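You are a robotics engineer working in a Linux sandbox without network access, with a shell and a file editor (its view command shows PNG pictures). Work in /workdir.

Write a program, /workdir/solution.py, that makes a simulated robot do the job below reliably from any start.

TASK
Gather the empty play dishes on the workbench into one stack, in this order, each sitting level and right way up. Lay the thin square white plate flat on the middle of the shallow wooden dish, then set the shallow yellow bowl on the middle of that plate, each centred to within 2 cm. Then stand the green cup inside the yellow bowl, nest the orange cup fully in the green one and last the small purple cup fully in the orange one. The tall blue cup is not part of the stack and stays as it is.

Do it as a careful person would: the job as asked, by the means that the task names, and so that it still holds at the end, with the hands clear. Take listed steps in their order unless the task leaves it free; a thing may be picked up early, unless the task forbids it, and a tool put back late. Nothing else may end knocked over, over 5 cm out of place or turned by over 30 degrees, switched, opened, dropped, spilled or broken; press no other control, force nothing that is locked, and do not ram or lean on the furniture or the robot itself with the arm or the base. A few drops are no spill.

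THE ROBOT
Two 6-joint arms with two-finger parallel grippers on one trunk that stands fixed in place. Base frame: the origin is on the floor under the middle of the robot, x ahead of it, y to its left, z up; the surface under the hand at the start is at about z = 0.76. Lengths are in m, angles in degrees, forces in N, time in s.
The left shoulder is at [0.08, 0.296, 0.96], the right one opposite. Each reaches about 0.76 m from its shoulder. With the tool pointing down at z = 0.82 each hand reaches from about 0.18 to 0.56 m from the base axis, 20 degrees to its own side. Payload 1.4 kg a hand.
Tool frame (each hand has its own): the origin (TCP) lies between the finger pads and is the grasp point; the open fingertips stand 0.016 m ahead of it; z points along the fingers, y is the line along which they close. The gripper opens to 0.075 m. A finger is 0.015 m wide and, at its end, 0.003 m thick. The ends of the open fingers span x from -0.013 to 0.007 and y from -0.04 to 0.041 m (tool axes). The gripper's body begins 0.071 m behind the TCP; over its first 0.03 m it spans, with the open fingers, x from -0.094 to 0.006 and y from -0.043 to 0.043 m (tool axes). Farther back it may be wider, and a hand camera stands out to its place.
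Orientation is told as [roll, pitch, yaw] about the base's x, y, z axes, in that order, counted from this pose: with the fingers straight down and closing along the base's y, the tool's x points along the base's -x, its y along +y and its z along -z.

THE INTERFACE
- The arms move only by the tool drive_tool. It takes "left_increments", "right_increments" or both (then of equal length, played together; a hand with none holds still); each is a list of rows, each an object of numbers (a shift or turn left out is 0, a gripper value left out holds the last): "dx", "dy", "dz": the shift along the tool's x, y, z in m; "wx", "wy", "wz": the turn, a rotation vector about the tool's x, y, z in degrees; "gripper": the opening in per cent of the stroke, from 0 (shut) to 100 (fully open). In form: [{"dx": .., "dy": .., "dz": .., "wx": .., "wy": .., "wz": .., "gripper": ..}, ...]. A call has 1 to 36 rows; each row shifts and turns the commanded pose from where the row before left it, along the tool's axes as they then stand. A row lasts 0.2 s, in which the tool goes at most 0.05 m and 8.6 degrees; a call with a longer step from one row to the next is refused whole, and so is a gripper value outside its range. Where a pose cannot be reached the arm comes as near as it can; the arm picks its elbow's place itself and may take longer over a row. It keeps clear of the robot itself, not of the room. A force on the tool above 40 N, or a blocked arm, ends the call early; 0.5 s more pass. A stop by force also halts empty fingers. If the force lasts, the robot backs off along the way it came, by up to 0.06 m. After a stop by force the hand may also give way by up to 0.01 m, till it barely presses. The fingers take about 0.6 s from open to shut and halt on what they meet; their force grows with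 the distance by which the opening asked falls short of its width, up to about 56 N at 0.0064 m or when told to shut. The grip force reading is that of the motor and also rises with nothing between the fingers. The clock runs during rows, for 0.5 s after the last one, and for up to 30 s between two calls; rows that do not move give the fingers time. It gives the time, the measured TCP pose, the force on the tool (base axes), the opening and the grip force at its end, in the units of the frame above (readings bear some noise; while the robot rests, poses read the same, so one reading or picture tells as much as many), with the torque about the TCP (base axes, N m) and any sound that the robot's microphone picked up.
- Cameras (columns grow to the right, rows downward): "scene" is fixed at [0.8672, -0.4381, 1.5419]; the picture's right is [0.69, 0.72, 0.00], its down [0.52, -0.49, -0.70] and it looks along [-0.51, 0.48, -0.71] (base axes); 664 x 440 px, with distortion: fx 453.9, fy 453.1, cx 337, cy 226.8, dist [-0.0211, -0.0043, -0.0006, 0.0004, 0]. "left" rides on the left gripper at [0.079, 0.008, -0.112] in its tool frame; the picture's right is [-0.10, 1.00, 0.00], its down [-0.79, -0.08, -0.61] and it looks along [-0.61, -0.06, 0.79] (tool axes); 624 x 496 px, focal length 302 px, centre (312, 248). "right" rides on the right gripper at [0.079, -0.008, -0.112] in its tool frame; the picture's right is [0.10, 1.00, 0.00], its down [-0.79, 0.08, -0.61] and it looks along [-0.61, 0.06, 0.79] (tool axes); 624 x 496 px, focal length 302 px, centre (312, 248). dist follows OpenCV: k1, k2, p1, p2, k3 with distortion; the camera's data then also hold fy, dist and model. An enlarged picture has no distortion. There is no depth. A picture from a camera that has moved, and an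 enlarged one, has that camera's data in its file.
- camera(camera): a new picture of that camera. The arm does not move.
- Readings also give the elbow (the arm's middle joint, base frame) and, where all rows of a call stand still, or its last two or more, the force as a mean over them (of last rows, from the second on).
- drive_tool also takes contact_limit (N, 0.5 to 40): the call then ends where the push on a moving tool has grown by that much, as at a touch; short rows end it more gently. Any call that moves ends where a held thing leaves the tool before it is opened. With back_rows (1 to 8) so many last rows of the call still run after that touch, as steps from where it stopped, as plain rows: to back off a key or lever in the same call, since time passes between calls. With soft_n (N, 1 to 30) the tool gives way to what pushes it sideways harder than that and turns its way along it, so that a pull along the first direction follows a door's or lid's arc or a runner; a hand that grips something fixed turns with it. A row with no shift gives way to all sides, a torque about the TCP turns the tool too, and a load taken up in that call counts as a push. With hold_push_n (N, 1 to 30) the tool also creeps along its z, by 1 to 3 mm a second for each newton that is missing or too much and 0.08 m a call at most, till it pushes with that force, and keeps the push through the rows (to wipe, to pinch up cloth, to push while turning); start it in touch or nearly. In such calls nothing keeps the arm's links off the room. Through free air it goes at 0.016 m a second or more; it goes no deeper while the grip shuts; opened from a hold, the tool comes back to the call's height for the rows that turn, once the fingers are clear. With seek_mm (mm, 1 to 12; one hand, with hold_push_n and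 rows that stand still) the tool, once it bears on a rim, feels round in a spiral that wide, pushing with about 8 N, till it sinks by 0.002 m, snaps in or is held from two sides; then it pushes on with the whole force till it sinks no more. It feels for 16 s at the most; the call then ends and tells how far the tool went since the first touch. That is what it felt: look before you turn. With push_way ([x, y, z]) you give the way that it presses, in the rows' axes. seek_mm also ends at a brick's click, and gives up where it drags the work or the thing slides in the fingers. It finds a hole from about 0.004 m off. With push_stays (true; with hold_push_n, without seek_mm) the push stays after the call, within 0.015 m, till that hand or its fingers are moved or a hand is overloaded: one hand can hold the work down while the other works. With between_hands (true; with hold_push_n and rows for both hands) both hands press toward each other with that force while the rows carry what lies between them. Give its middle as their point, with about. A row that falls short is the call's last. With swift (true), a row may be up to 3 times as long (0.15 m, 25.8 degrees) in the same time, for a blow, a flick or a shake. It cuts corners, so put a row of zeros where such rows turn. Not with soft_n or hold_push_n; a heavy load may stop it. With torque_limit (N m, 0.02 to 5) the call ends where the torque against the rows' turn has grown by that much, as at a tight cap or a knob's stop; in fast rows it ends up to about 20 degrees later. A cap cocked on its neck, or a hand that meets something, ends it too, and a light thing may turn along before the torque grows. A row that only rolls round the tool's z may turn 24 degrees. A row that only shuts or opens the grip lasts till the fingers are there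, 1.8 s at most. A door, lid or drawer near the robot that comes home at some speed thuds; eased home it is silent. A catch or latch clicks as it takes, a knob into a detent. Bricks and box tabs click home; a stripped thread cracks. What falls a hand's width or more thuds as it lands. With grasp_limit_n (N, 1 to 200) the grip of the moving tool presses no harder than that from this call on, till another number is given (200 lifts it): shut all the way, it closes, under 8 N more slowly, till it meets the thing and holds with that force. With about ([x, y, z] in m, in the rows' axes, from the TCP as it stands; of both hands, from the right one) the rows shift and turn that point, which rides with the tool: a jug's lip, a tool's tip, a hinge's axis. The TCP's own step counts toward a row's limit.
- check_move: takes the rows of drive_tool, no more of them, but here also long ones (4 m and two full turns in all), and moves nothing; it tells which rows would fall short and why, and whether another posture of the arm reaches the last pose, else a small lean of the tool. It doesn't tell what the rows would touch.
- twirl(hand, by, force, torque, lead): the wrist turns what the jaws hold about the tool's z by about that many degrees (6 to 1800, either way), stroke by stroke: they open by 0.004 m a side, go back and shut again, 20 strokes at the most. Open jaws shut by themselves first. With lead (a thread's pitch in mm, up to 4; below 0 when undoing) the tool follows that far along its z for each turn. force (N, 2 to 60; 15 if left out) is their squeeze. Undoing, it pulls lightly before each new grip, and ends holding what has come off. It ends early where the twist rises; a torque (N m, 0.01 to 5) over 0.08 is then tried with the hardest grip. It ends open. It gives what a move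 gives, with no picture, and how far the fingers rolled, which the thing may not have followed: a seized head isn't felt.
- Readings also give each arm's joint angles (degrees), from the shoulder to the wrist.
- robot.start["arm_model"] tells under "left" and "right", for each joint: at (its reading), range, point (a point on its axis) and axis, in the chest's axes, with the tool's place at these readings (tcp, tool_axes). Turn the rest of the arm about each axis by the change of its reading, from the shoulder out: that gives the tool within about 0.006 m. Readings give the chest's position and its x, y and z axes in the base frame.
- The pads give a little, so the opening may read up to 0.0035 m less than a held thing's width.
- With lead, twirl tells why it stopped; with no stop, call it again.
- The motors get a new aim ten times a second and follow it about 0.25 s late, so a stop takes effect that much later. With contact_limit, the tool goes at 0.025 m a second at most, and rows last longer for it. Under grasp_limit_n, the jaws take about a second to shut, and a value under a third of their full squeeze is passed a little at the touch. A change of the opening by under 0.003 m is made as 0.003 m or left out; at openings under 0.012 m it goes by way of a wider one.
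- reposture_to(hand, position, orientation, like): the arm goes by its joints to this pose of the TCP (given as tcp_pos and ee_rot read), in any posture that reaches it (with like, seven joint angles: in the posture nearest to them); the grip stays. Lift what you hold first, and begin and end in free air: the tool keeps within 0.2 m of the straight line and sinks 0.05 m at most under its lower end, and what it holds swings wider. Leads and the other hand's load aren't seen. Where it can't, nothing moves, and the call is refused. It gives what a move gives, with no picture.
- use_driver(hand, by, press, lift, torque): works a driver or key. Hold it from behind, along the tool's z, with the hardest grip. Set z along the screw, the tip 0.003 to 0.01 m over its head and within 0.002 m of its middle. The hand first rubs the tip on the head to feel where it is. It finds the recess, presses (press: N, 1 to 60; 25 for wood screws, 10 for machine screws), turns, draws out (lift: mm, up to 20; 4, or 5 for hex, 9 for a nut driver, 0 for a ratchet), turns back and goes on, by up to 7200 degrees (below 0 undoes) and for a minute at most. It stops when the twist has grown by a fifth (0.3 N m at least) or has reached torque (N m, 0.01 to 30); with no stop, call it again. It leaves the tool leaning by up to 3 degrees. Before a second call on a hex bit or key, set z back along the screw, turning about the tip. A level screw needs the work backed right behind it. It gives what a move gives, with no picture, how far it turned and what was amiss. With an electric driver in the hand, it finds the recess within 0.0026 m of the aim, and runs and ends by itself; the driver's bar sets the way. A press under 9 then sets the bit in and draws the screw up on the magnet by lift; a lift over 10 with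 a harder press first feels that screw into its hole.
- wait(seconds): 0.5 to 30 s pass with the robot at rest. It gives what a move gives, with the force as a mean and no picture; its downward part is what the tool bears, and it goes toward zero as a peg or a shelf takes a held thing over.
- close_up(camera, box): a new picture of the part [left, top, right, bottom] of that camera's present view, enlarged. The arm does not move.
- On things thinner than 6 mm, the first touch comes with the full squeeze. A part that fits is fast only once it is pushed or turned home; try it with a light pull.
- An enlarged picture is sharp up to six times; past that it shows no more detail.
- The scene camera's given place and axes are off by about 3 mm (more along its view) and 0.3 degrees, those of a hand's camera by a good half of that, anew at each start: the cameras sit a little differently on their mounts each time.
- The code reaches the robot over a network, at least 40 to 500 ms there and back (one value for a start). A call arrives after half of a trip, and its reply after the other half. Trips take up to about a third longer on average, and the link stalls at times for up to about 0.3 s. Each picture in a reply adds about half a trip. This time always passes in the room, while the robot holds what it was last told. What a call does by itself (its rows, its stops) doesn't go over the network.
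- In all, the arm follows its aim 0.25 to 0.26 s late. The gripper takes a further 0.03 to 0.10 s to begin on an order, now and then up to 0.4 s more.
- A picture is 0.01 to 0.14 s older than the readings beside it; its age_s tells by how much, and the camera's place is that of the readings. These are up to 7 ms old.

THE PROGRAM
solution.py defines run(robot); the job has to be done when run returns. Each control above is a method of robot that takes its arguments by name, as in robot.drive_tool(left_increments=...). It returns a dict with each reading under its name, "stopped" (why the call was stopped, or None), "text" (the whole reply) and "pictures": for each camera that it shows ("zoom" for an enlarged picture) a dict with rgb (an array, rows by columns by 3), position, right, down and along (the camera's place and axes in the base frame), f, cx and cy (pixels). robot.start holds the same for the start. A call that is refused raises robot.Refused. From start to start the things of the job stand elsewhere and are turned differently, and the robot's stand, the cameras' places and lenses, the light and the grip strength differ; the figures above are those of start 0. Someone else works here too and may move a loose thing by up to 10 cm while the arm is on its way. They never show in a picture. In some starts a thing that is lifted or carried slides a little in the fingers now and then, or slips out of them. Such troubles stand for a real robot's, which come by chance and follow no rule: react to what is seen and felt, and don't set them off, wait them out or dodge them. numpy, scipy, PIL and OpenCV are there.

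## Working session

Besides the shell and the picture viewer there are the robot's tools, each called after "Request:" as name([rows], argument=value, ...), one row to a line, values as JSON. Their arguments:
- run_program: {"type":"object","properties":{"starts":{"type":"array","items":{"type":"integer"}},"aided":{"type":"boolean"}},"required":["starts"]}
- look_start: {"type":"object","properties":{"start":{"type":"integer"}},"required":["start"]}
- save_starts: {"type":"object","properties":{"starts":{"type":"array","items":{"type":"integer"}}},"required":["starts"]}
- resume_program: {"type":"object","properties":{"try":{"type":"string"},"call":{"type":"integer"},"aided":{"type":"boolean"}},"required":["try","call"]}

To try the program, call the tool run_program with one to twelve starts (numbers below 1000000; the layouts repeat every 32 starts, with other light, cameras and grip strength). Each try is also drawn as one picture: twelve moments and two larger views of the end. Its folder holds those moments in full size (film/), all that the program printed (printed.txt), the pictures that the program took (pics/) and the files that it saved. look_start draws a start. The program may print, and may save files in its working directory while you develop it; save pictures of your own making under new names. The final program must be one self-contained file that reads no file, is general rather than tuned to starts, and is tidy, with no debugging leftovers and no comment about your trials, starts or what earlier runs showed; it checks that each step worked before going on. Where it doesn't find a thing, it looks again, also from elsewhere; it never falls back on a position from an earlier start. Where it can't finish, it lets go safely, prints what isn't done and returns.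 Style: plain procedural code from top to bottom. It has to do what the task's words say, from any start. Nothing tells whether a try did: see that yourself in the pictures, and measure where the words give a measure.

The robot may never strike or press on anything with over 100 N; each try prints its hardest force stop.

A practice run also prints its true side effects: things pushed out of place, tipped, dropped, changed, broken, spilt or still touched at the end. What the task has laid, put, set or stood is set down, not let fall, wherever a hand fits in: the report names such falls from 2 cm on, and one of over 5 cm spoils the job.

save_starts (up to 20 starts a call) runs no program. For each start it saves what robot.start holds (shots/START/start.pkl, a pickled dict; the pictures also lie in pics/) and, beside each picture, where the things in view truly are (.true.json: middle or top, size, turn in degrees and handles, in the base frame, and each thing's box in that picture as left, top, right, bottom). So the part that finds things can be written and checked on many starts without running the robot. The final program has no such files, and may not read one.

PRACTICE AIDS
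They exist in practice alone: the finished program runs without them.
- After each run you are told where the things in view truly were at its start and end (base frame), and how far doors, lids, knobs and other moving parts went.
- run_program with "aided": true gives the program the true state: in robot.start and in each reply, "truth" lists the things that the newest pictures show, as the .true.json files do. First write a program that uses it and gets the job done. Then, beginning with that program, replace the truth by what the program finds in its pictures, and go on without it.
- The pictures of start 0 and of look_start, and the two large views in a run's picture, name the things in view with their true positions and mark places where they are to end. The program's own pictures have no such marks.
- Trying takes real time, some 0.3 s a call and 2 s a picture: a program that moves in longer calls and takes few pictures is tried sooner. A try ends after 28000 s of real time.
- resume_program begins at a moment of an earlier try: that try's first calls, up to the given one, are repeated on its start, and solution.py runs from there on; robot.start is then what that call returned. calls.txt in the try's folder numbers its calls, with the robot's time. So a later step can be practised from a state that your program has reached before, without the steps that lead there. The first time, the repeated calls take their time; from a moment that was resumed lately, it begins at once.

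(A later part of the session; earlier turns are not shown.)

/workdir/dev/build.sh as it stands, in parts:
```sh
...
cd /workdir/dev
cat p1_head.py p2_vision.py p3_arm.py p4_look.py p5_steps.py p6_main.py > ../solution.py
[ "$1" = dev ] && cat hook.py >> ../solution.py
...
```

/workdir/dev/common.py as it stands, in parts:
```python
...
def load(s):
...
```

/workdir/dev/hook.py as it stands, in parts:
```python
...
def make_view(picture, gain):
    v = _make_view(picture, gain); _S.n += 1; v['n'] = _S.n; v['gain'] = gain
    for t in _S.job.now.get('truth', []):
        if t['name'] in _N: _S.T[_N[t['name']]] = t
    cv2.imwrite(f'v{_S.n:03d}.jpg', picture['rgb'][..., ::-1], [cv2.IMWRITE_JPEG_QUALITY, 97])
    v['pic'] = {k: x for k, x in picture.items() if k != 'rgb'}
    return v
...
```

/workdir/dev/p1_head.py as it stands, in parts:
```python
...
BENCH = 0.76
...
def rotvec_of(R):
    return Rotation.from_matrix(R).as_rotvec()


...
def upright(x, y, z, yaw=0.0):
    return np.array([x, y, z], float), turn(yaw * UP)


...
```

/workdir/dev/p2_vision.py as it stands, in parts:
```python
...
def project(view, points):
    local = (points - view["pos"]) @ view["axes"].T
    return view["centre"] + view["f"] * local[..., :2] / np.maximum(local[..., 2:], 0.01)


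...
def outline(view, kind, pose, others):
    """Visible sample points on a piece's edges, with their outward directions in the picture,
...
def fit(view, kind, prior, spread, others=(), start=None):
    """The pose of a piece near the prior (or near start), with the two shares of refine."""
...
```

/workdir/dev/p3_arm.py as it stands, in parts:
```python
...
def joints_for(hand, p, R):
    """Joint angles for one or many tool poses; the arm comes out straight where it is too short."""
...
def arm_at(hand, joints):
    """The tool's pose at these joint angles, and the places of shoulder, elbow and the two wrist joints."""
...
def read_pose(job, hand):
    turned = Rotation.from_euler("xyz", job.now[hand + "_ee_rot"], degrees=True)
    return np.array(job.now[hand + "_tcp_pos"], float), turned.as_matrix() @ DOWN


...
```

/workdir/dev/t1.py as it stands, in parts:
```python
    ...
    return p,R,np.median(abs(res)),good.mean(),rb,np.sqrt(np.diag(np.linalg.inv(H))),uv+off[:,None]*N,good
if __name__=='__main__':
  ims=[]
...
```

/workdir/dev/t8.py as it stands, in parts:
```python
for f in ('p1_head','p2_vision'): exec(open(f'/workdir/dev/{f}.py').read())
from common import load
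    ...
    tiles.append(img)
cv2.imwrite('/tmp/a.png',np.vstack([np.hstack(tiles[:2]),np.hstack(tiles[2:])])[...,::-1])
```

Request:
run_program(starts=[0], aided=true)

```text
start 0: the program ran to its end; ended at 37 s after 25 calls; force stops 0; side effects: tile is still touched; picture: runs/005_start0/film.png
truly, at the start (base frame, m): art tile middle [0.55, -0.25, 0.862], turned 90.0 degrees; coin dish middle [0.529, 0.137, 0.766], turned 78.0 degrees; bubble trough middle [0.577, 0.416, 0.781], turned 52.0 degrees; big nesting cup middle [0.402, 0.419, 0.79], turned 53.0 degrees; bubble cup top [0.577, 0.416, 0.764], turned 52.0 degrees; middle nesting cup middle [0.393, 0.041, 0.788], turned 172.0 degrees; nest cup top [0.402, 0.419, 0.764], turned 53.0 degrees; small nesting cup middle [0.445, 0.303, 0.786], turned 153.0 degrees; nest cup top [0.393, 0.041, 0.764], turned 172.0 degrees; plastic cup middle [0.55, -0.25, 0.81], turned 90.0 degrees; cell tester test button middle [0.66, -0.25, 0.789], slid to -0.0 (shut 0.0, open 0.003); rechargeable cell middle [0.689, -0.345, 0.791], turned -90.0 degrees; cell tester middle [0.7, -0.25, 0.798], turned -90.0 degrees; cell rack middle [0.71, -0.345, 0.769], turned -90.0 degrees; cell tester contact flap middle [0.74, -0.25, 0.84], turned to -0.0 degrees (shut 0.0, open 115.0); rechargeable cell middle [0.731, -0.345, 0.791], turned -90.0 degrees
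truly, at the end (base frame, m): art tile middle [0.547, -0.242, 0.878], turned 90.0 degrees; coin dish middle [0.529, 0.137, 0.766], turned 78.0 degrees; bubble trough middle [0.577, 0.416, 0.781], turned 52.0 degrees; big nesting cup middle [0.402, 0.419, 0.79], turned 53.0 degrees; bubble cup top [0.577, 0.416, 0.764], turned 52.0 degrees; middle nesting cup middle [0.393, 0.041, 0.788], turned 172.0 degrees; nest cup top [0.402, 0.419, 0.764], turned 53.0 degrees; small nesting cup middle [0.445, 0.303, 0.786], turned 153.0 degrees; plastic cup middle [0.55, -0.25, 0.81], turned 90.0 degrees; cell tester test button middle [0.66, -0.25, 0.789], slid to -0.0 (shut 0.0, open 0.003); rechargeable cell middle [0.647, -0.345, 0.791], turned -90.0 degrees; cell tester middle [0.7, -0.25, 0.798], turned -90.0 degrees; cell tester contact flap middle [0.74, -0.25, 0.84], turned to -0.0 degrees (shut 0.0, open 115.0); rechargeable cell middle [0.689, -0.345, 0.791], turned -90.0 degrees; disc polisher crank middle [0.71, -0.015, 0.822], turned to 0.0 degrees (shut 0.0, open 360.0); cell rack middle [0.71, -0.345, 0.769], turned -90.0 degrees
truly, parts that move: cell tester test button slides from 0 (shut) to 3 (open) mm: -0 at the start, -0 to -0 on the way, -0 at the end; cell tester contact flap turns from 0 (shut) to 115 (open) degrees: -0 at the start, -0 to -0 on the way, -0 at the end; disc polisher crank turns from 0 (shut) to 360 (open) degrees: 0 at the start, 0 to 0 on the way, 0 at the end; disc polisher lid turns from 0 (shut) to 100 (open) degrees: -0 at the start, -0 to -0 on the way, -0 at the end; circuit board contact flap turns from 0 (shut) to 115 (open) degrees: -0 at the start, -0 to -0 on the way, -0 at the end
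88.] tilt 0 err [ 5.8 -3.7  0.1]
  v007 locate     purple a 0.83 s 1.00 dp [-0.5  1.7  0.6] dr [ 0.2 -0.1 10. ] | true [445. 303. 786.] tilt 0 err [ 6.5 -3.4  0.6]
  11.3 park:travel r rows 24 at [ 288.8 -524.7 1065.2] F [ 1.8 -0.4 -0.8] open 75.0 gf 0.1 q [-45   0  85  70   0   0] 
  20.2 take_plate:travel l rows 37 at [ 486.1 -182.5  948.6] F [0.2 0.6 2.2] open 75.0 gf 0.0 q [-45  47  98 -50   0 -90] 
  v008 sight      plate  a 0.86 s 0.92 dp [1.1 1.5 1.2] dr [0.8 0.1 1.4] | true [ 550. -250.  862.] tilt 0 err [ 4.7 -2.5  1.2]
  v008 sight      plate  a 0.86 s 0.92 dp [ 5.  -2.4  1.3] dr [0.8 0.1 1.3] | true [ 550. -250.  862.] tilt 0 err [ 4.6 -2.5  1.3]
     error left [-1.2 -0.3 -2.3] [-0.8 -0.1  0. ]
  23.1 take_plate:reach l rows 8 at [ 483.4 -188.6  885.8] F [-2.4  3.6  2.1] open 75.0 gf 0.1 q [-45  56  96 -54   1 -90] 
  24.4 take_plate:reach l rows 3 at [ 488.1 -190.7  894.1] F [-3.2  4.   2.5] open 75.0 gf 0.0 q [-45  56  95 -54   2 -90] 
  25.6 take_plate:reach l rows 2 at [ 488.6 -190.3  894. ] F [-2.7  2.7  2.1] open 75.0 gf 0.0 q [-45  56  95 -54   2 -90] 
  v009 sight      plate  a 0.90 s 1.00 dp [-7.8  8.5  1.8] dr [-0.8  0.4 -2.9] | true [ 550. -250.  862.] tilt 0 err [-4.2  4.5  1.8]
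     error left [ 6.4 -9.2 -3.7] [ 0.  -0.5 -0. ]
  27.3 take_plate:reach l rows 3 at [ 491.9 -189.9  884.7] F [ 1.3 -2.2 -0.9] open 75.0 gf 0.0 q [-44  56  97 -56  -3 -90] 
  28.6 take_plate:reach l rows 3 at [ 491.  -187.4  886.2] F [ 3.1 -2.5 -2.5] open 75.0 gf 0.0 q [-44  55  98 -56  -3 -90] 
  29.8 take_plate:reach l rows 2 at [ 491.9 -186.7  894.1] F [ 2.6 -3.3 -2.6] open 75.0 gf 0.1 q [-43  55  98 -56  -3 -90] 
  v010 sight      plate  a 0.86 s 1.00 dp [0.6 3.6 0.9] dr [-0.  -0.   1.1] | true [ 550. -250.  862.] tilt 0 err [ 4.2 -0.5  0.9]
     error left [  5.8 -12.8  -4.6] [ 0.1 -0.5 -0. ]
  32.2 take_plate:reach l rows 6 at [ 515.8 -211.5  907. ] F [-3.3  3.9  2.4] open 75.0 gf 0.1 q [-44  58  87 -51  -2 -90] 
  33.7 take_plate:reach l rows 4 at [ 516.7 -212.8  893.7] F [-3.3  4.2  3.4] open 75.0 gf 0.0 q [-44  60  87 -50  -2 -90] 
  34.8 take_plate:reach l rows 2 at [ 515.6 -213.6  888.2] F [-3.6  3.4  2.5] open 75.0 gf 0.1 q [-44  60  86 -50  -2 -90] 
  36.0 take_plate:reach l rows 2 at [ 515.3 -213.8  888.2] F [-0.3  1.6  1.3] open 75.0 gf 0.1 q [-44  60  86 -50  -2 -90] 
  v011 sight      plate  a 0.21 s 1.00 dp [ 0.8 -3.4  1.3] dr [-3.5  2.8 -7.2] | true [ 547. -243.  878.] tilt 29 err [  7.5 -14.3 -14.7]
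TROUBLE the plate is not where it was
```

```bash
cd /workdir/dev; cat > show.py <<'EOF'
import sys,pickle,glob
for f in ('p1_head','p2_vision'): exec(open(f'/workdir/dev/{f}.py').read())
def rebuild(run,e):
    pic=dict(e['pic']); pic['rgb']=cv2.imread(f"{run}/v{e['n']:03d}.jpg")[...,::-1].copy()
    v=make_view(pic,e['gain']); v['pos']=e['pos']; v['axes']=e['axes']
    v['free']=np.unpackbits(e['free'])[:v['free'].size].reshape(v['free'].shape).astype(np.float32)
    return v
def draw(v,k,pose,img,others=(),col=None):
    try: P,N,W,w,s=outline(v,k,pose,others)
    except Exception: return
    for (x,y),ww in zip(project(v,P),W):
        cv2.circle(img,(int(x*16),int(y*16)),10,col or ((255,0,255) if ww else (0,255,255)),-1,cv2.LINE_AA,4)
def canvas(v,n):
    img=(np.clip(v['image'],0,1)**0.8*255).astype(np.uint8).copy()
    cs,_=cv2.findContours((v['free']<0.5).astype(np.uint8),cv2.RETR_LIST,cv2.CHAIN_APPROX_SIMPLE); cv2.drawContours(img,cs,-1,(255,60,60),1)
    cv2.putText(img,str(n),(5,25),0,0.8,(255,255,255),2); return img
def save(tiles,name='/tmp/a.png',cols=3):
    H=max(t.shape[0] for t in tiles); W=max(t.shape[1] for t in tiles)
    tiles=[np.pad(t,((0,H-t.shape[0]),(0,W-t.shape[1]),(0,0))) for t in tiles]
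    cols=min(cols,len(tiles)); tiles+=[tiles[0]*0]*(-len(tiles)%cols)
    cv2.imwrite(name,np.vstack([np.hstack(tiles[i:i+cols]) for i in range(0,len(tiles),cols)])[...,::-1])
if __name__=='__main__':
    run=glob.glob(f'/workdir/runs/{sys.argv[1]}*')[0]; log=pickle.load(open(run+'/fits.pkl','rb')); tiles=[]
    for n in map(int,sys.argv[2:]):
        es=[e for e in log if e['n']==n]
        if not es:
            img=cv2.imread(f"{run}/v{n:03d}.jpg")[...,::-1].copy(); cv2.putText(img,str(n),(5,25),0,0.8,(255,255,255),2); tiles.append(img); continue
        v=rebuild(run,es[0]); img=canvas(v,n)
        for k in set(e['kind'] for e in es):
            e=max([e for e in es if e['kind']==k],key=lambda e:e['result'][1]); draw(v,k,e['result'][0],img,e['others'])
        tiles.append(img)
    save(tiles)
EOF
python3 show.py 005 2 3 8 9 10 11; head -12 ../runs/005_start0/printed.txt; sed -n 8,14p ../runs/005_start0/calls.txt | cut -c1-300
```

```text
  v002 locate     plate  a 0.94 s 1.00 dp [-2.4 -0.  -4.3] dr [-0.1 -0.2 -0.1] | true [ 550. -250.  862.] tilt 0 err [ 3.6 -4.  -4.3]
  v002 first_surv plate  a 0.94 s 1.00 dp [-0.4  0.2 -5.2] dr [ 0.  -0.1  0. ] | true [ 550. -250.  862.] tilt 0 err [ 3.2 -3.8 -5.2]
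  v003 locate     dish   a 0.83 s 1.00 dp [0.8 2.5 1.5] dr [ 0.2 -0.3 -0.6] | true [529. 137. 766.] tilt 0 err [ 5.7 -4.5  1. ]
  v004 locate     bowl   a 0.86 s 1.00 dp [1.6 2.1 4. ] dr [ 0.4 -0.2  2.6] | true [577. 416. 781.] tilt 0 err [ 8.6 -8.   3.5]
  v005 locate     green  a 0.81 s 1.00 dp [ 0.8  2.4 -0.5] dr [-0.1 -0.4 15.7] | true [402. 419. 790.] tilt 0 err [ 6.6 -2.6 -0.5]
  v006 locate     orange a 0.85 s 1.00 dp [-1.   3.2  0.1] dr [-0.2 -0.5  7. ] | true [393.  41. 788.] tilt 0 err [ 5.8 -3.7  0.1]
  v007 locate     purple a 0.83 s 1.00 dp [-0.5  1.7  0.6] dr [ 0.2 -0.1 10. ] | true [445. 303. 786.] tilt 0 err [ 6.5 -3.4  0.6]
  11.3 park:travel r rows 24 at [ 288.8 -524.7 1065.2] F [ 1.8 -0.4 -0.8] open 75.0 gf 0.1 q [-45   0  85  70   0   0] 
  20.2 take_plate:travel l rows 37 at [ 486.1 -182.5  948.6] F [0.2 0.6 2.2] open 75.0 gf 0.0 q [-45  47  98 -50   0 -90] 
  v008 sight      plate  a 0.86 s 0.92 dp [1.1 1.5 1.2] dr [0.8 0.1 1.4] | true [ 550. -250.  862.] tilt 0 err [ 4.7 -2.5  1.2]
  v008 sight      plate  a 0.86 s 0.92 dp [ 5.  -2.4  1.3] dr [0.8 0.1 1.3] | true [ 550. -250.  862.] tilt 0 err [ 4.6 -2.5  1.3]
     error left [-1.2 -0.3 -2.3] [-0.8 -0.1  0. ]
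8 11.3 s drive_tool
9 19.3 s drive_tool
10 20.2 s drive_tool
11 20.5 s camera
12 23.1 s drive_tool
13 24.4 s drive_tool
14 25.6 s drive_tool
```

View /tmp/a.png

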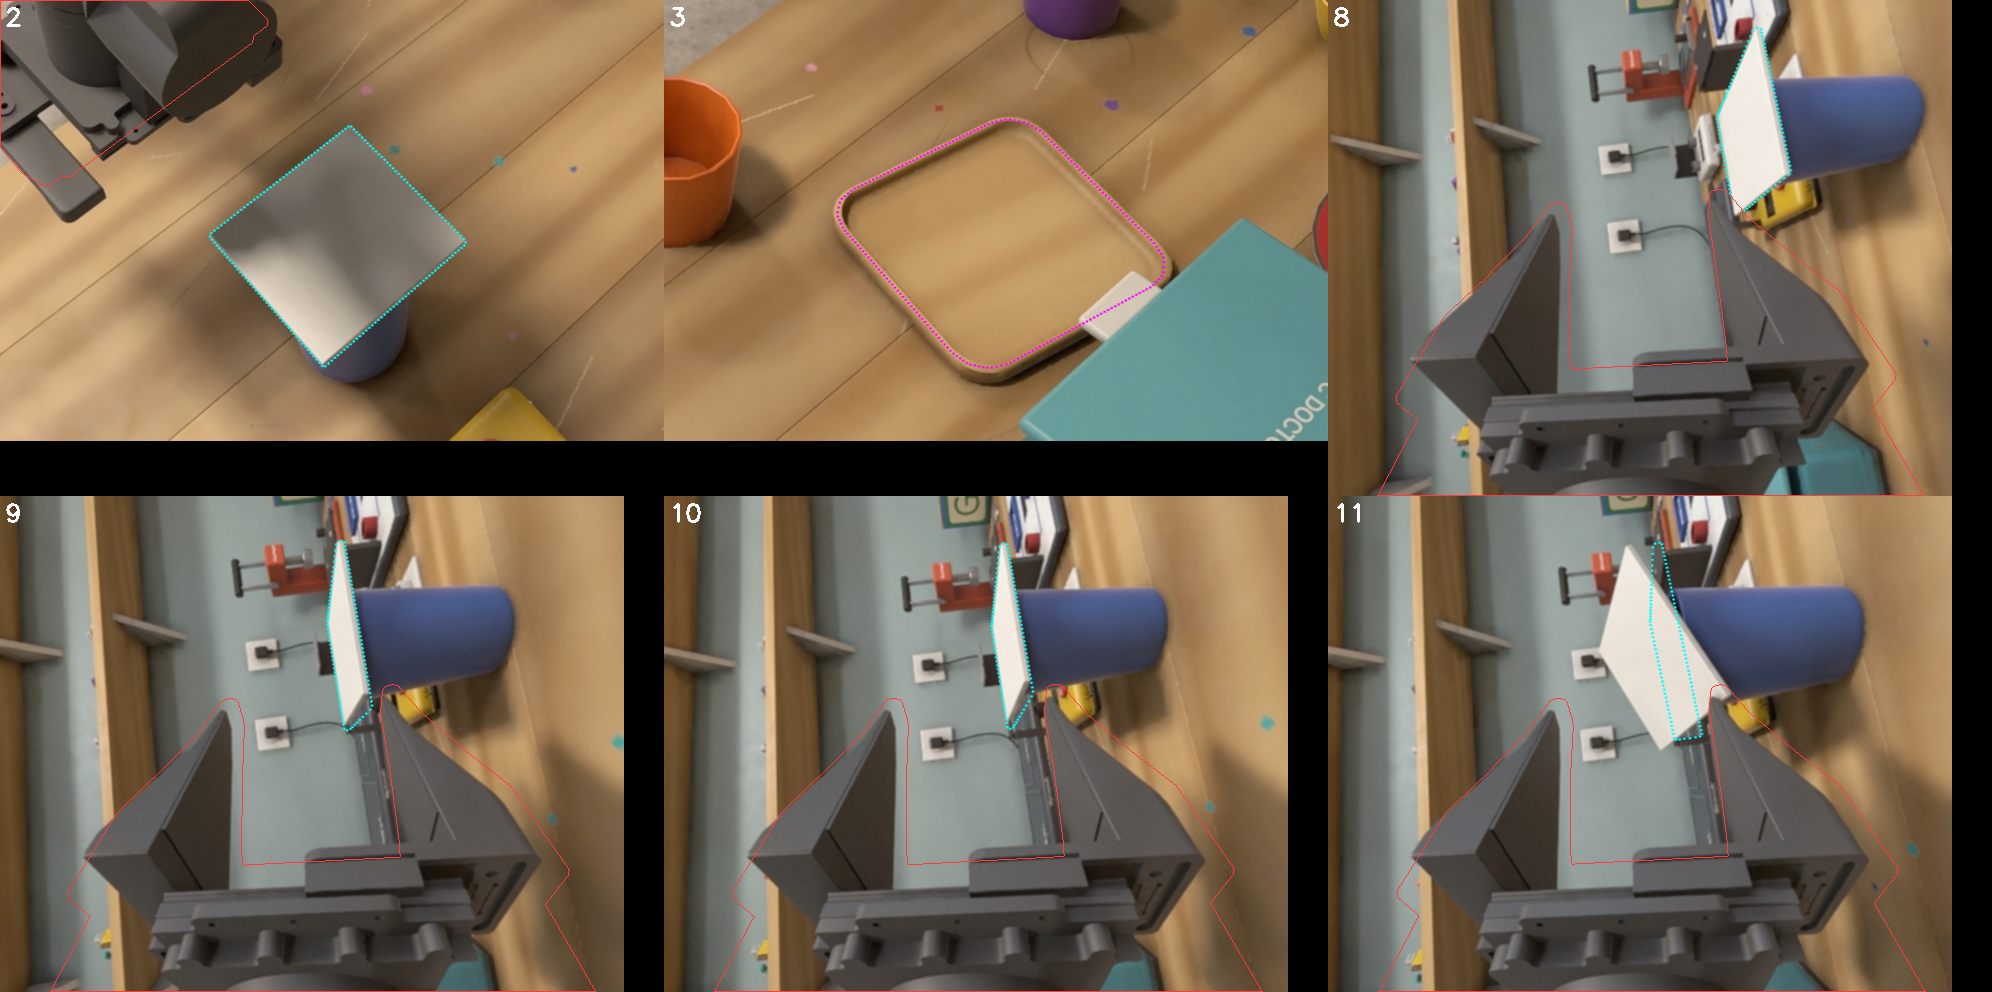

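```bash
cd /workdir/dev; cat p1_head.py p2_vision.py p3_arm.py > ../solution.py; cat >> ../solution.py <<'EOF'

import pickle
def run(robot):
    job = SimpleNamespace(robot=robot, now=dict(robot.start))
    log=[]; rng=np.random.default_rng(1)
    for hand, bases in (("left", [[-45,44,98,-45,0,-80],[-20,35,80,60,5,20]]), ("right", [[20,40,60,45,-10,-20]])):
        aim=read_pose(job,hand); q=joints_for(hand,*aim)
        def go(q1, step=4.0):
            nonlocal aim,q
            n=int(abs(q1-q).max()/step)+1; rows=[]
            for qq in np.linspace(q,q1,n+1)[1:]:
                p,R=arm_at(hand,qq)[0]
                rows.append(dict(zip(("dx","dy","dz","wx","wy","wz"),np.r_[aim[1].T@(p-aim[0]),np.degrees(rotvec_of(aim[1].T@R))].tolist()))); aim=(p,R)
            rows.append({"dx":0.0})
            for i in range(0,len(rows),36): job.now.update(robot.drive_tool(**{hand+"_increments":rows[i:i+36]}))
            q=q1; m=joints_for(hand,*read_pose(job,hand)); log.append((hand,q.copy(),m,job.now[hand+"_joint angles"],job.now[hand+"_contact_force"],job.now[hand+"_ft_torque"]))
            print(hand[0],np.round(q,1),np.round(q-m,2),job.now['stopped'] or '', 'REACH' if 'out of reach' in job.now['text'] else '')
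        for b in bases:
            b=np.array(b,float)
            go(b+[0,-12,0,0,0,0],3); go(b,3)
            for d in (2,2,-0.5,-0.5,-0.5,-0.5,-0.5,-0.5,-1,-2,0,0.5,0.5,0.5,0.5,1,1,-3):
                go(q+d*np.array([1,-1,-1,1,1,1]),1.0)
        go(np.array([45.0 if hand=="left" else -45.0,0,85,70,0,0]),3)
    pickle.dump(log,open('log.pkl','wb'))
EOF
cat > t9.py <<'EOF'
from show import *
np.set_printoptions(precision=1,suppress=True)
run='/workdir/runs/005_start0'; log=pickle.load(open(run+'/fits.pkl','rb'))
for n in (8,9,10):
    e=[e for e in log if e['n']==n][0]; v=rebuild(run,e); P=e['result'][0]
    r=fit(v,'blue',upright(*e['prior'][0][:2],BENCH),(0.02,0.02,3,10),[('plate',P)])
    print(n,(P[0]-e['prior'][0])*1000,(r[0][0]+r[0][1][:,2]*0.1-e['prior'][0])*1000,r[1:])
EOF
python3 t9.py
```

```text
8 [1.1 1.5 1.2] [0.5 2.9 3.5] (np.float64(0.4188929483786403), 0.8104575163398693)
9 [-7.8  8.5  1.8] [-0.5  0.6  2.2] (np.float64(0.8000702498011683), 0.5675675675675675)
10 [0.6 3.6 0.9] [11.2 -6.5 -2.4] (np.float64(0.7036294092626697), 0.6518518518518519)
```

Request:
run_program(starts=[0,3], aided=true)

```text
start 0: the program ran to its end; ended at 109 s after 64 calls; force stops 0; side effects: none; picture: runs/006_start0/film.png
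truly, at the start (base frame, m): art tile middle [0.55, -0.25, 0.862], turned 90.0 degrees; coin dish middle [0.529, 0.137, 0.766], turned 78.0 degrees; bubble trough middle [0.577, 0.416, 0.781], turned 52.0 degrees; big nesting cup middle [0.402, 0.419, 0.79], turned 53.0 degrees; bubble cup top [0.577, 0.416, 0.764], turned 52.0 degrees; middle nesting cup middle [0.393, 0.041, 0.788], turned 172.0 degrees; nest cup top [0.402, 0.419, 0.764], turned 53.0 degrees; small nesting cup middle [0.445, 0.303, 0.786], turned 153.0 degrees; nest cup top [0.393, 0.041, 0.764], turned 172.0 degrees; plastic cup middle [0.55, -0.25, 0.81], turned 90.0 degrees; cell tester test button middle [0.66, -0.25, 0.789], slid to -0.0 (shut 0.0, open 0.003); rechargeable cell middle [0.689, -0.345, 0.791], turned -90.0 degrees; cell tester middle [0.7, -0.25, 0.798], turned -90.0 degrees; cell rack middle [0.71, -0.345, 0.769], turned -90.0 degrees; cell tester contact flap middle [0.74, -0.25, 0.84], turned to -0.0 degrees (shut 0.0, open 115.0); rechargeable cell middle [0.731, -0.345, 0.791], turned -90.0 degrees
truly, at the end (base frame, m): art tile middle [0.55, -0.25, 0.862], turned 90.0 degrees; coin dish middle [0.529, 0.137, 0.766], turned 78.0 degrees; bubble trough middle [0.577, 0.416, 0.781], turned 52.0 degrees; big nesting cup middle [0.402, 0.419, 0.79], turned 53.0 degrees; bubble cup top [0.577, 0.416, 0.764], turned 52.0 degrees; middle nesting cup middle [0.393, 0.041, 0.788], turned 172.0 degrees; nest cup top [0.402, 0.419, 0.764], turned 53.0 degrees; small nesting cup middle [0.445, 0.303, 0.786], turned 153.0 degrees; nest cup top [0.393, 0.041, 0.764], turned 172.0 degrees
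truly, parts that move: cell tester test button slides from 0 (shut) to 3 (open) mm: -0 at the start, -0 to -0 on the way, -0 at the end; cell tester contact flap turns from 0 (shut) to 115 (open) degrees: -0 at the start, -0 to -0 on the way, -0 at the end; disc polisher crank turns from 0 (shut) to 360 (open) degrees: 0 at the start, 0 to 0 on the way, 0 at the end; disc polisher lid turns from 0 (shut) to 100 (open) degrees: -0 at the start, -0 to -0 on the way, -0 at the end
  0.19 -0.36 -0.1 ]  
l [-19.  34.  79.  61.   6.  21.] [-0.11  0.36  0.22  0.05 -0.14  0.02]  
l [-20.  35.  80.  60.   5.  20.] [-0.32  0.35  0.47 -0.14 -0.27 -0.27]  
l [-22.  37.  82.  58.   3.  18.] [-0.15  0.55  0.4  -0.3  -0.44 -0.07]  
l [-22.  37.  82.  58.   3.  18.] [-0.15  0.56  0.35 -0.27 -0.44 -0.06]  
l [-21.5  36.5  81.5  58.5   3.5  18.5] [ 0.08  0.13 -0.13 -0.22 -0.05  0.26]  
l [-21.  36.  81.  59.   4.  19.] [ 0.03 -0.41 -0.49  0.1   0.43  0.4 ]  
l [-20.5  35.5  80.5  59.5   4.5  19.5] [ 0.14 -0.91  0.04 -0.15  0.32  0.1 ]  
l [-20.  35.  80.  60.   5.  20.] [ 0.04 -1.   -0.18 -0.    0.32  0.09]  
l [-19.  34.  79.  61.   6.  21.] [ 0.01 -1.5   0.43 -0.33  0.37  0.12]  
l [-18.  33.  78.  62.   7.  22.] [ 0.09 -1.15 -0.04  0.09  0.31  0.16]  
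l [-21.  36.  81.  59.   4.  19.] [-0.23  0.59  0.19 -0.02 -0.15 -0.55]  
l [45.  0. 85. 70.  0.  0.] [ 0.32 -0.62  0.2   0.42 -0.37 -0.07]  
r [ 20.  28.  60.  45. -10. -20.] [ 0.29  0.41 -0.44 -0.33 -0.46 -0.41]  
r [ 20.  40.  60.  45. -10. -20.] [ 0.15  0.78 -0.4   0.02 -0.03 -0.16]  
r [ 22.  38.  58.  47.  -8. -18.] [ 0.35 -0.68 -0.18 -0.03  0.1   0.25]  
r [ 24.  36.  56.  49.  -6. -16.] [ 0.22 -0.37 -0.43  0.08  0.15  0.35]  
r [ 23.5  36.5  56.5  48.5  -6.5 -16.5] [-0.08  0.14  0.08 -0.3   0.13 -0.14]  
r [ 23.  37.  57.  48.  -7. -17.] [-0.24  0.53  0.05 -0.35 -0.27 -0.04]  
r [ 22.5  37.5  57.5  47.5  -7.5 -17.5] [-0.23  0.5   0.73 -0.63 -0.22 -0.44]  
r [ 22.  38.  58.  47.  -8. -18.] [-0.15  0.33  0.83 -0.68 -0.28 -0.34]  
r [ 21.5  38.5  58.5  46.5  -8.5 -18.5] [-0.1   0.4   0.89 -0.73 -0.37 -0.31]  
r [ 21.  39.  59.  46.  -9. -19.] [-0.06  0.67  0.36 -0.32 -0.58 -0.3 ]  
r [ 20.  40.  60.  45. -10. -20.] [-0.06  0.58  0.44 -0.39 -0.58 -0.21]  
r [ 18.  42.  62.  43. -12. -22.] [-0.16  0.57  0.5  -0.63 -0.56 -0.32]  
r [ 18.  42.  62.  43. -12. -22.] [-0.16  0.57  0.53 -0.66 -0.56 -0.32]  
r [ 18.5  41.5  61.5  43.5 -11.5 -21.5] [ 0.09  0.15  0.08 -0.31  0.02  0.06]  
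r [ 19.  41.  61.  44. -11. -21.] [ 0.43 -0.29 -0.28 -0.07 -0.07  0.42]  
r [ 19.5  40.5  60.5  44.5 -10.5 -20.5] [ 0.19 -0.7  -0.12  0.02  0.35  0.51]  
r [ 20.  40.  60.  45. -10. -20.] [ 0.28 -1.07  0.14 -0.43  0.22  0.34]  
r [ 21.  39.  59.  46.  -9. -19.] [ 0.27 -0.73 -0.13 -0.17  0.04  0.26]  
r [ 22.  38.  58.  47.  -8. -18.] [ 0.17 -1.1   0.13 -0.34  0.29  0.1 ]  
r [ 19.  41.  61.  44. -11. -21.] [-0.21  0.27  0.63 -0.76 -0.27 -0.39]  
r [-45.   0.  85.  70.   0.   0.] [-0.57 -0.23 -0.08  0.51  0.55  0.11]

start 3: the program ran to its end; ended at 116 s after 64 calls; force stops 0; side effects: none; picture: runs/006_start3/film.png
truly, at the start (base frame, m): art tile middle [0.55, -0.3, 0.862], turned 90.0 degrees; coin dish middle [0.523, -0.124, 0.766], turned 79.0 degrees; bubble trough middle [0.557, 0.13, 0.781], turned -89.0 degrees; big nesting cup middle [0.391, 0.203, 0.79], turned -60.0 degrees; bubble cup top [0.557, 0.13, 0.764], turned -89.0 degrees; middle nesting cup middle [0.378, -0.177, 0.788], turned 160.0 degrees; nest cup top [0.391, 0.203, 0.764], turned -60.0 degrees; small nesting cup middle [0.442, 0.021, 0.786], turned 29.0 degrees; nest cup top [0.378, -0.177, 0.764], turned 160.0 degrees; plastic cup middle [0.55, -0.3, 0.81], turned 90.0 degrees
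truly, at the end (base frame, m): art tile middle [0.55, -0.3, 0.862], turned 90.0 degrees; coin dish middle [0.523, -0.124, 0.766], turned 79.0 degrees; bubble trough middle [0.557, 0.13, 0.781], turned -89.0 degrees; big nesting cup middle [0.391, 0.203, 0.79], turned -60.0 degrees; bubble cup top [0.557, 0.13, 0.764], turned -89.0 degrees; middle nesting cup middle [0.378, -0.177, 0.788], turned 160.0 degrees; nest cup top [0.391, 0.203, 0.764], turned -60.0 degrees; small nesting cup middle [0.442, 0.021, 0.786], turned 29.0 degrees; nest cup top [0.378, -0.177, 0.764], turned 160.0 degrees; plastic cup middle [0.55, -0.3, 0.81], turned 90.0 degrees
truly, parts that move: disc polisher lid turns from 0 (shut) to 100 (open) degrees: -0 at the start, -0 to -0 on the way, -0 at the end; disc polisher crank turns from 0 (shut) to 360 (open) degrees: 0 at the start, 0 to 0 on the way, 0 at the end; cell tester test button slides from 0 (shut) to 3 (open) mm: -0 at the start, -0 to -0 on the way, -0 at the end; cell tester contact flap turns from 0 (shut) to 115 (open) degrees: -0 at the start, -0 to -0 on the way, -0 at the end; orange bench drawer slides from 0 (shut) to 400 (open) mm: 0 at the start, 0 to 0 on the way, 0 at the end; toy safe number button slides from 0 (shut) to 3 (open) mm: -0 at the start, -0 to -0 on the way, -0 at the end
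 -0.17 -0.38 -0.32]  
l [-19.  34.  79.  61.   6.  21.] [-0.16  0.5   0.05  0.2  -0.27 -0.44]  
l [-20.  35.  80.  60.   5.  20.] [-0.28  0.69  0.43 -0.14 -0.13 -0.62]  
l [-22.  37.  82.  58.   3.  18.] [-0.29  0.3   0.92 -0.31 -0.24 -0.2 ]  
l [-22.  37.  82.  58.   3.  18.] [-0.29  0.32  0.87 -0.28 -0.24 -0.2 ]  
l [-21.5  36.5  81.5  58.5   3.5  18.5] [ 0.01 -0.09  0.29 -0.07  0.17  0.19]  
l [-21.  36.  81.  59.   4.  19.] [ 0.06 -0.62  0.5  -0.14  0.41  0.34]  
l [-20.5  35.5  80.5  59.5   4.5  19.5] [ 0.15 -1.07  0.01  0.02  0.42  0.01]  
l [-20.  35.  80.  60.   5.  20.] [ 0.11 -1.22  0.05 -0.16  0.47  0.06]  
l [-19.  34.  79.  61.   6.  21.] [ 0.05 -1.2  -0.03  0.08  0.57  0.07]  
l [-18.  33.  78.  62.   7.  22.] [ 0.12 -1.1   0.03  0.11  0.25  0.19]  
l [-21.  36.  81.  59.   4.  19.] [-0.13  0.64  0.47 -0.17 -0.09 -0.44]  
l [45.  0. 85. 70.  0.  0.] [ 0.62 -0.77  0.09  0.48 -0.21  0.02]  
r [ 20.  28.  60.  45. -10. -20.] [ 0.15  0.74 -0.22 -0.63 -0.25  0.37]  
r [ 20.  40.  60.  45. -10. -20.] [ 0.13  0.87 -0.51  0.04 -0.29  0.06]  
r [ 22.  38.  58.  47.  -8. -18.] [ 0.18 -0.77 -0.5   0.05  0.25  0.1 ]  
r [ 24.  36.  56.  49.  -6. -16.] [ 0.2  -0.73  0.08 -0.09  0.23  0.25]  
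r [ 23.5  36.5  56.5  48.5  -6.5 -16.5] [-0.03 -0.15  0.16 -0.01 -0.14  0.03]  
r [ 23.  37.  57.  48.  -7. -17.] [-0.24  0.3  -0.29  0.27 -0.11 -0.3 ]  
r [ 22.5  37.5  57.5  47.5  -7.5 -17.5] [-0.3   0.62 -0.18  0.24 -0.16 -0.26]  
r [ 22.  38.  58.  47.  -8. -18.] [-0.09  0.62  0.38 -0.31 -0.43 -0.26]  
r [ 21.5  38.5  58.5  46.5  -8.5 -18.5] [-0.31  0.92 -0.01  0.04 -0.29 -0.2 ]  
r [ 21.  39.  59.  46.  -9. -19.] [-0.18  0.8   0.16 -0.11 -0.41 -0.32]  
r [ 20.  40.  60.  45. -10. -20.] [-0.12  0.67 -0.41  0.13 -0.42 -0.1 ]  
r [ 18.  42.  62.  43. -12. -22.] [-0.14  0.92  0.27 -0.35 -0.46 -0.26]  
r [ 18.  42.  62.  43. -12. -22.] [-0.12  0.82  0.42 -0.53 -0.52 -0.23]  
r [ 18.5  41.5  61.5  43.5 -11.5 -21.5] [ 0.1   0.34 -0.05 -0.03  0.04  0.1 ]  
r [ 19.  41.  61.  44. -11. -21.] [ 0.22 -0.18  0.31 -0.21  0.19  0.24]  
r [ 19.5  40.5  60.5  44.5 -10.5 -20.5] [ 0.26 -0.67  0.28 -0.46  0.17  0.28]  
r [ 20.  40.  60.  45. -10. -20.] [ 0.16 -1.05  0.64 -0.78  0.16  0.29]  
r [ 21.  39.  59.  46.  -9. -19.] [ 0.09 -1.   -0.46  0.23  0.52  0.19]  
r [ 22.  38.  58.  47.  -8. -18.] [ 0.11 -0.56 -0.16  0.1   0.25 -0.  ]  
r [ 19.  41.  61.  44. -11. -21.] [-0.14  1.12 -0.14 -0.11 -0.47 -0.3 ]  
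r [-45.   0.  85.  70.   0.   0.] [-0.16 -0.25  0.15  0.3   0.16  0.31]
```

```bash
cd /workdir/dev; python3 - <<'EOF'
import pickle,numpy as np
for f in ('p1_head','p2_vision','p3_arm'): exec(open(f'/workdir/dev/{f}.py').read())
np.set_printoptions(precision=2,suppress=True,linewidth=220)
for s in (0,3):
    log=pickle.load(open(f'../runs/006_start{s}/log.pkl','rb'))
    for i,(h,q,m,j,F,T) in enumerate(log[:20 if s==0 else 20]):
        e=(arm_at(h,m)[0][0]-arm_at(h,q)[0][0])*1000
        print(h[0],q,q-m,'read',np.array(j)[[0,1,3,4,5,6]],'err',e.round(1),F)
    print()
EOF
```

```text
l [-45.  32.  98. -45.   0. -80.] [-0.24  0.72  0.3  -0.61  0.23 -0.43] read [ 44.8  31.3  97.8 -44.5  89.8  79.6] err [0.7 2.1 7.2] [0.0, -0.2, 1.6]
l [-45.  44.  98. -45.   0. -80.] [-0.18  0.62 -0.13  0.31  0.16 -0.28] read [ 44.9  43.4  98.2 -45.3  89.9  79.8] err [0.9 1.3 6.8] [0.0, 0.6, 1.6]
l [-43.  42.  96. -43.   2. -78.] [-0.01 -1.13 -0.26  0.02  0.59  0.28] read [ 43.   43.1  96.4 -43.1  91.4  78.3] err [ -1.7  -0.6 -14. ] [0.0, -0.1, -3.6]
l [-41.  40.  94. -41.   4. -76.] [-0.05 -0.93 -0.53  0.28  0.62  0.31] read [ 41.   40.9  94.6 -41.3  93.5  76.3] err [ -1.6  -0.4 -13. ] [-1.2, 0.5, -2.6]
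l [-41.5  40.5  94.5 -41.5   3.5 -76.5] [-0.24 -0.43 -0.07 -0.08  0.15 -0.1 ] read [ 41.3  40.9  94.6 -41.5  93.3  76.4] err [ 1.6  1.7 -5.7] [3.7, -2.6, -0.5]
l [-42.  41.  95. -42.   3. -77.] [-0.35  0.06  0.01 -0.26 -0.05 -0.31] read [ 41.7  40.9  95.  -41.7  93.1  76.7] err [ 2.8  3.  -0.6] [1.5, -1.1, 1.2]
l [-42.5  41.5  95.5 -42.5   2.5 -77.5] [-0.11  0.53 -0.   -0.03 -0.09 -0.15] read [ 42.4  40.9  95.6 -42.5  92.6  77.3] err [0.9 1.3 5.6] [-1.2, 1.0, 1.3]
l [-43.  42.  96. -43.   2. -78.] [-0.27  0.67  0.36 -0.23 -0.16 -0.48] read [ 42.8  41.3  95.7 -42.8  92.2  77.5] err [3.1 2.1 8.8] [0.5, -0.2, 2.0]
l [-43.5  42.5  96.5 -43.5   1.5 -78.5] [-0.2   0.37  0.47 -0.24 -0.22 -0.2 ] read [ 43.3  42.1  96.1 -43.4  91.7  78.3] err [3.1 1.1 6.6] [0.6, 0.5, 1.1]
l [-44.  43.  97. -44.   1. -79.] [-0.22  0.42  0.66 -0.28 -0.13 -0.45] read [ 43.8  42.5  96.4 -43.7  91.2  78.6] err [3.5 0.7 8.2] [0.3, 0.1, 2.4]
l [-45.  44.  98. -45.   0. -80.] [-0.09  0.61  0.46 -0.37 -0.24 -0.24] read [ 45.   43.3  97.6 -44.6  90.3  79.7] err [2.3 0.2 8.4] [-0.6, 0.5, 2.4]
l [-47.  46. 100. -47.  -2. -82.] [-0.1   0.56  0.4  -0.38 -0.59 -0.2 ] read [ 46.9  45.4  99.7 -46.7  88.6  81.9] err [3.4 0.5 7.1] [0.5, -0.2, 1.5]
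l [-47.  46. 100. -47.  -2. -82.] [-0.09  0.56  0.38 -0.35 -0.6  -0.19] read [ 46.9  45.4  99.7 -46.7  88.6  81.9] err [3.3 0.5 7. ] [0.0, -0.6, 1.7]
l [-46.5  45.5  99.5 -46.5  -1.5 -81.5] [ 0.1   0.05 -0.08  0.21  0.12  0.28] read [ 46.6  45.4  99.7 -46.7  88.4  81.8] err [-1.3 -0.8  1. ] [-2.0, 1.5, 0.8]
l [-46.  45.  99. -46.  -1. -81.] [ 0.15 -0.43 -0.57  0.69  0.31  0.42] read [ 46.2  45.4  99.6 -46.7  88.8  81.4] err [-3.3 -0.4 -5.7] [-2.0, 1.2, -0.7]
l [-45.5  44.5  98.5 -45.5  -0.5 -80.5] [ 0.14 -0.87 -0.45  0.12  0.16  0.29] read [ 45.7  45.4  99.  -45.6  89.4  80.8] err [ -2.8  -0.1 -11.9] [-1.1, 0.5, -2.3]
l [-45.  44.  98. -45.   0. -80.] [ 0.11 -1.37 -0.43  0.43  0.36  0.24] read [ 45.1  45.3  98.5 -45.4  89.7  80.2] err [ -2.9  -0.3 -16.1] [-2.4, 2.8, 0.4]
l [-44.  43.  97. -44.   1. -79.] [ 0.14 -1.09 -0.37  0.29  0.2   0.31] read [ 44.2  44.1  97.4 -44.3  90.8  79.4] err [ -2.4  -0.8 -13.2] [-0.6, -0.9, -1.7]
l [-43.  42.  96. -43.   2. -78.] [ 0.27 -0.87 -0.41  0.02  0.21  0.22] read [ 43.3  42.8  96.5 -43.1  91.8  78.2] err [ -3.5  -1.8 -12.5] [-0.7, -0.4, -2.0]
l [-46.  45.  99. -46.  -1. -81.] [-0.05  0.66 -0.02 -0.14 -0.56 -0.24] read [ 46.   44.3  99.1 -45.9  89.6  80.7] err [1.9 1.2 6.1] [3.1, -2.5, 0.3]

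l [-45.  32.  98. -45.   0. -80.] [-0.16  0.56  0.37 -0.61  0.11 -0.13] read [ 44.9  31.4  97.7 -44.4  89.9  79.9] err [0.7 1.4 6.3] [-0.5, 1.7, 1.6]
l [-45.  44.  98. -45.   0. -80.] [-0.05  0.76  0.13  0.    0.07 -0.06] read [ 45.   43.2  98.  -45.1  90.   80. ] err [ 0.5 -0.   9.2] [0.0, -0.3, 0.9]
l [-43.  42.  96. -43.   2. -78.] [ 0.1  -0.91 -0.83  0.48  0.47  0.09] read [ 43.1  42.9  96.9 -43.6  91.6  78.1] err [ -3.5  -0.2 -14.3] [2.5, -2.1, -4.5]
l [-41.  40.  94. -41.   4. -76.] [ 0.17 -1.04 -0.45  0.11  0.35  0.24] read [ 41.2  41.   94.5 -41.2  93.6  76.3] err [ -2.5  -1.8 -14.3] [-1.2, -0.2, -2.1]
l [-41.5  40.5  94.5 -41.5   3.5 -76.5] [-0.03 -0.6   0.07 -0.06 -0.07 -0.08] read [ 41.5  41.1  94.5 -41.5  93.5  76.4] err [ 0.8 -0.  -6.3] [2.1, -1.3, -2.2]
l [-42.  41.  95. -42.   3. -77.] [-0.13 -0.12  0.41 -0.38 -0.24 -0.3 ] read [ 41.9  41.1  94.7 -41.7  93.3  76.7] err [2.4 0.8 0.1] [1.6, -1.7, 0.5]
l [-42.5  41.5  95.5 -42.5   2.5 -77.5] [-0.18  0.27  0.45 -0.51 -0.22 -0.53] read [ 42.4  41.2  95.1 -42.   92.8  76.9] err [2.7 1.3 4. ] [1.2, -0.6, 1.0]
l [-43.  42.  96. -43.   2. -78.] [-0.14  0.69  0.4  -0.29 -0.19 -0.37] read [ 42.9  41.3  95.7 -42.8  92.2  77.6] err [2.1 1.  9.1] [0.4, -0.2, 2.2]
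l [-43.5  42.5  96.5 -43.5   1.5 -78.5] [-0.11  0.55  0.4  -0.05 -0.16 -0.41] read [ 43.4  41.9  96.2 -43.4  91.7  78.1] err [2.1 0.5 8.6] [0.5, 0.2, 2.0]
l [-44.  43.  97. -44.   1. -79.] [-0.12  0.84  0.53 -0.47 -0.11 -0.35] read [ 43.9  42.1  96.5 -43.6  91.1  78.7] err [ 2.1  0.3 11. ] [0.1, 0.1, 2.6]
l [-45.  44.  98. -45.   0. -80.] [-0.09  0.81  0.13 -0.23 -0.49 -0.61] read [ 45.   43.2  97.9 -44.7  90.5  79.4] err [2.2 1.3 8.3] [0.9, -1.0, 2.2]
l [-47.  46. 100. -47.  -2. -82.] [-0.08  0.89  0.52 -0.63 -0.33 -0.53] read [ 47.   45.1  99.5 -46.4  88.3  81.5] err [ 2.8 -0.2 10.3] [-0.1, 0.5, 2.0]
l [-47.  46. 100. -47.  -2. -82.] [-0.11  0.86  0.52 -0.6  -0.2  -0.55] read [ 47.   45.1  99.5 -46.4  88.3  81.5] err [ 2.7 -0.2 10.1] [0.3, 0.3, 2.1]
l [-46.5  45.5  99.5 -46.5  -1.5 -81.5] [ 0.12  0.36  0.09 -0.36  0.24 -0.05] read [ 46.7  45.   99.5 -46.2  88.3  81.5] err [-1.6 -1.3  3. ] [-1.9, 1.6, 0.1]
l [-46.  45.  99. -46.  -1. -81.] [ 0.13 -0.04 -0.32 -0.15  0.46  0.09] read [ 46.2  45.   99.4 -45.9  88.6  81.1] err [-3.2 -0.7 -3.3] [-3.1, 2.3, -0.5]
l [-45.5  44.5  98.5 -45.5  -0.5 -80.5] [ 0.2  -0.46 -0.45  0.11  0.17  0.31] read [ 45.7  44.9  99.  -45.6  89.3  80.8] err [-3.2 -0.6 -7.6] [-0.3, 1.5, -1.9]
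l [-45.  44.  98. -45.   0. -80.] [ 0.06 -0.98 -0.56  0.45  0.48  0.34] read [ 45.1  44.9  98.7 -45.4  89.5  80.4] err [ -3.    0.1 -12.6] [-0.6, 0.8, -2.2]
l [-44.  43.  97. -44.   1. -79.] [ 0.27 -1.18 -0.74  0.74  0.19  0.42] read [ 44.3  44.1  97.8 -44.8  90.9  79.5] err [ -4.1  -1.1 -15. ] [-0.5, 0.9, -4.1]
l [-43.  42.  96. -43.   2. -78.] [ 0.32 -1.06 -0.49  0.29 -0.12  0.36] read [ 43.3  43.   96.6 -43.4  92.1  78.4] err [ -3.1  -1.6 -14. ] [-0.3, 0.1, -2.8]
l [-46.  45.  99. -46.  -1. -81.] [-0.13  0.5   0.83 -0.54 -0.25 -0.37] read [ 45.9  44.5  98.2 -45.5  89.3  80.7] err [ 3.6 -0.6  9.1] [0.4, -0.7, 2.5]
```

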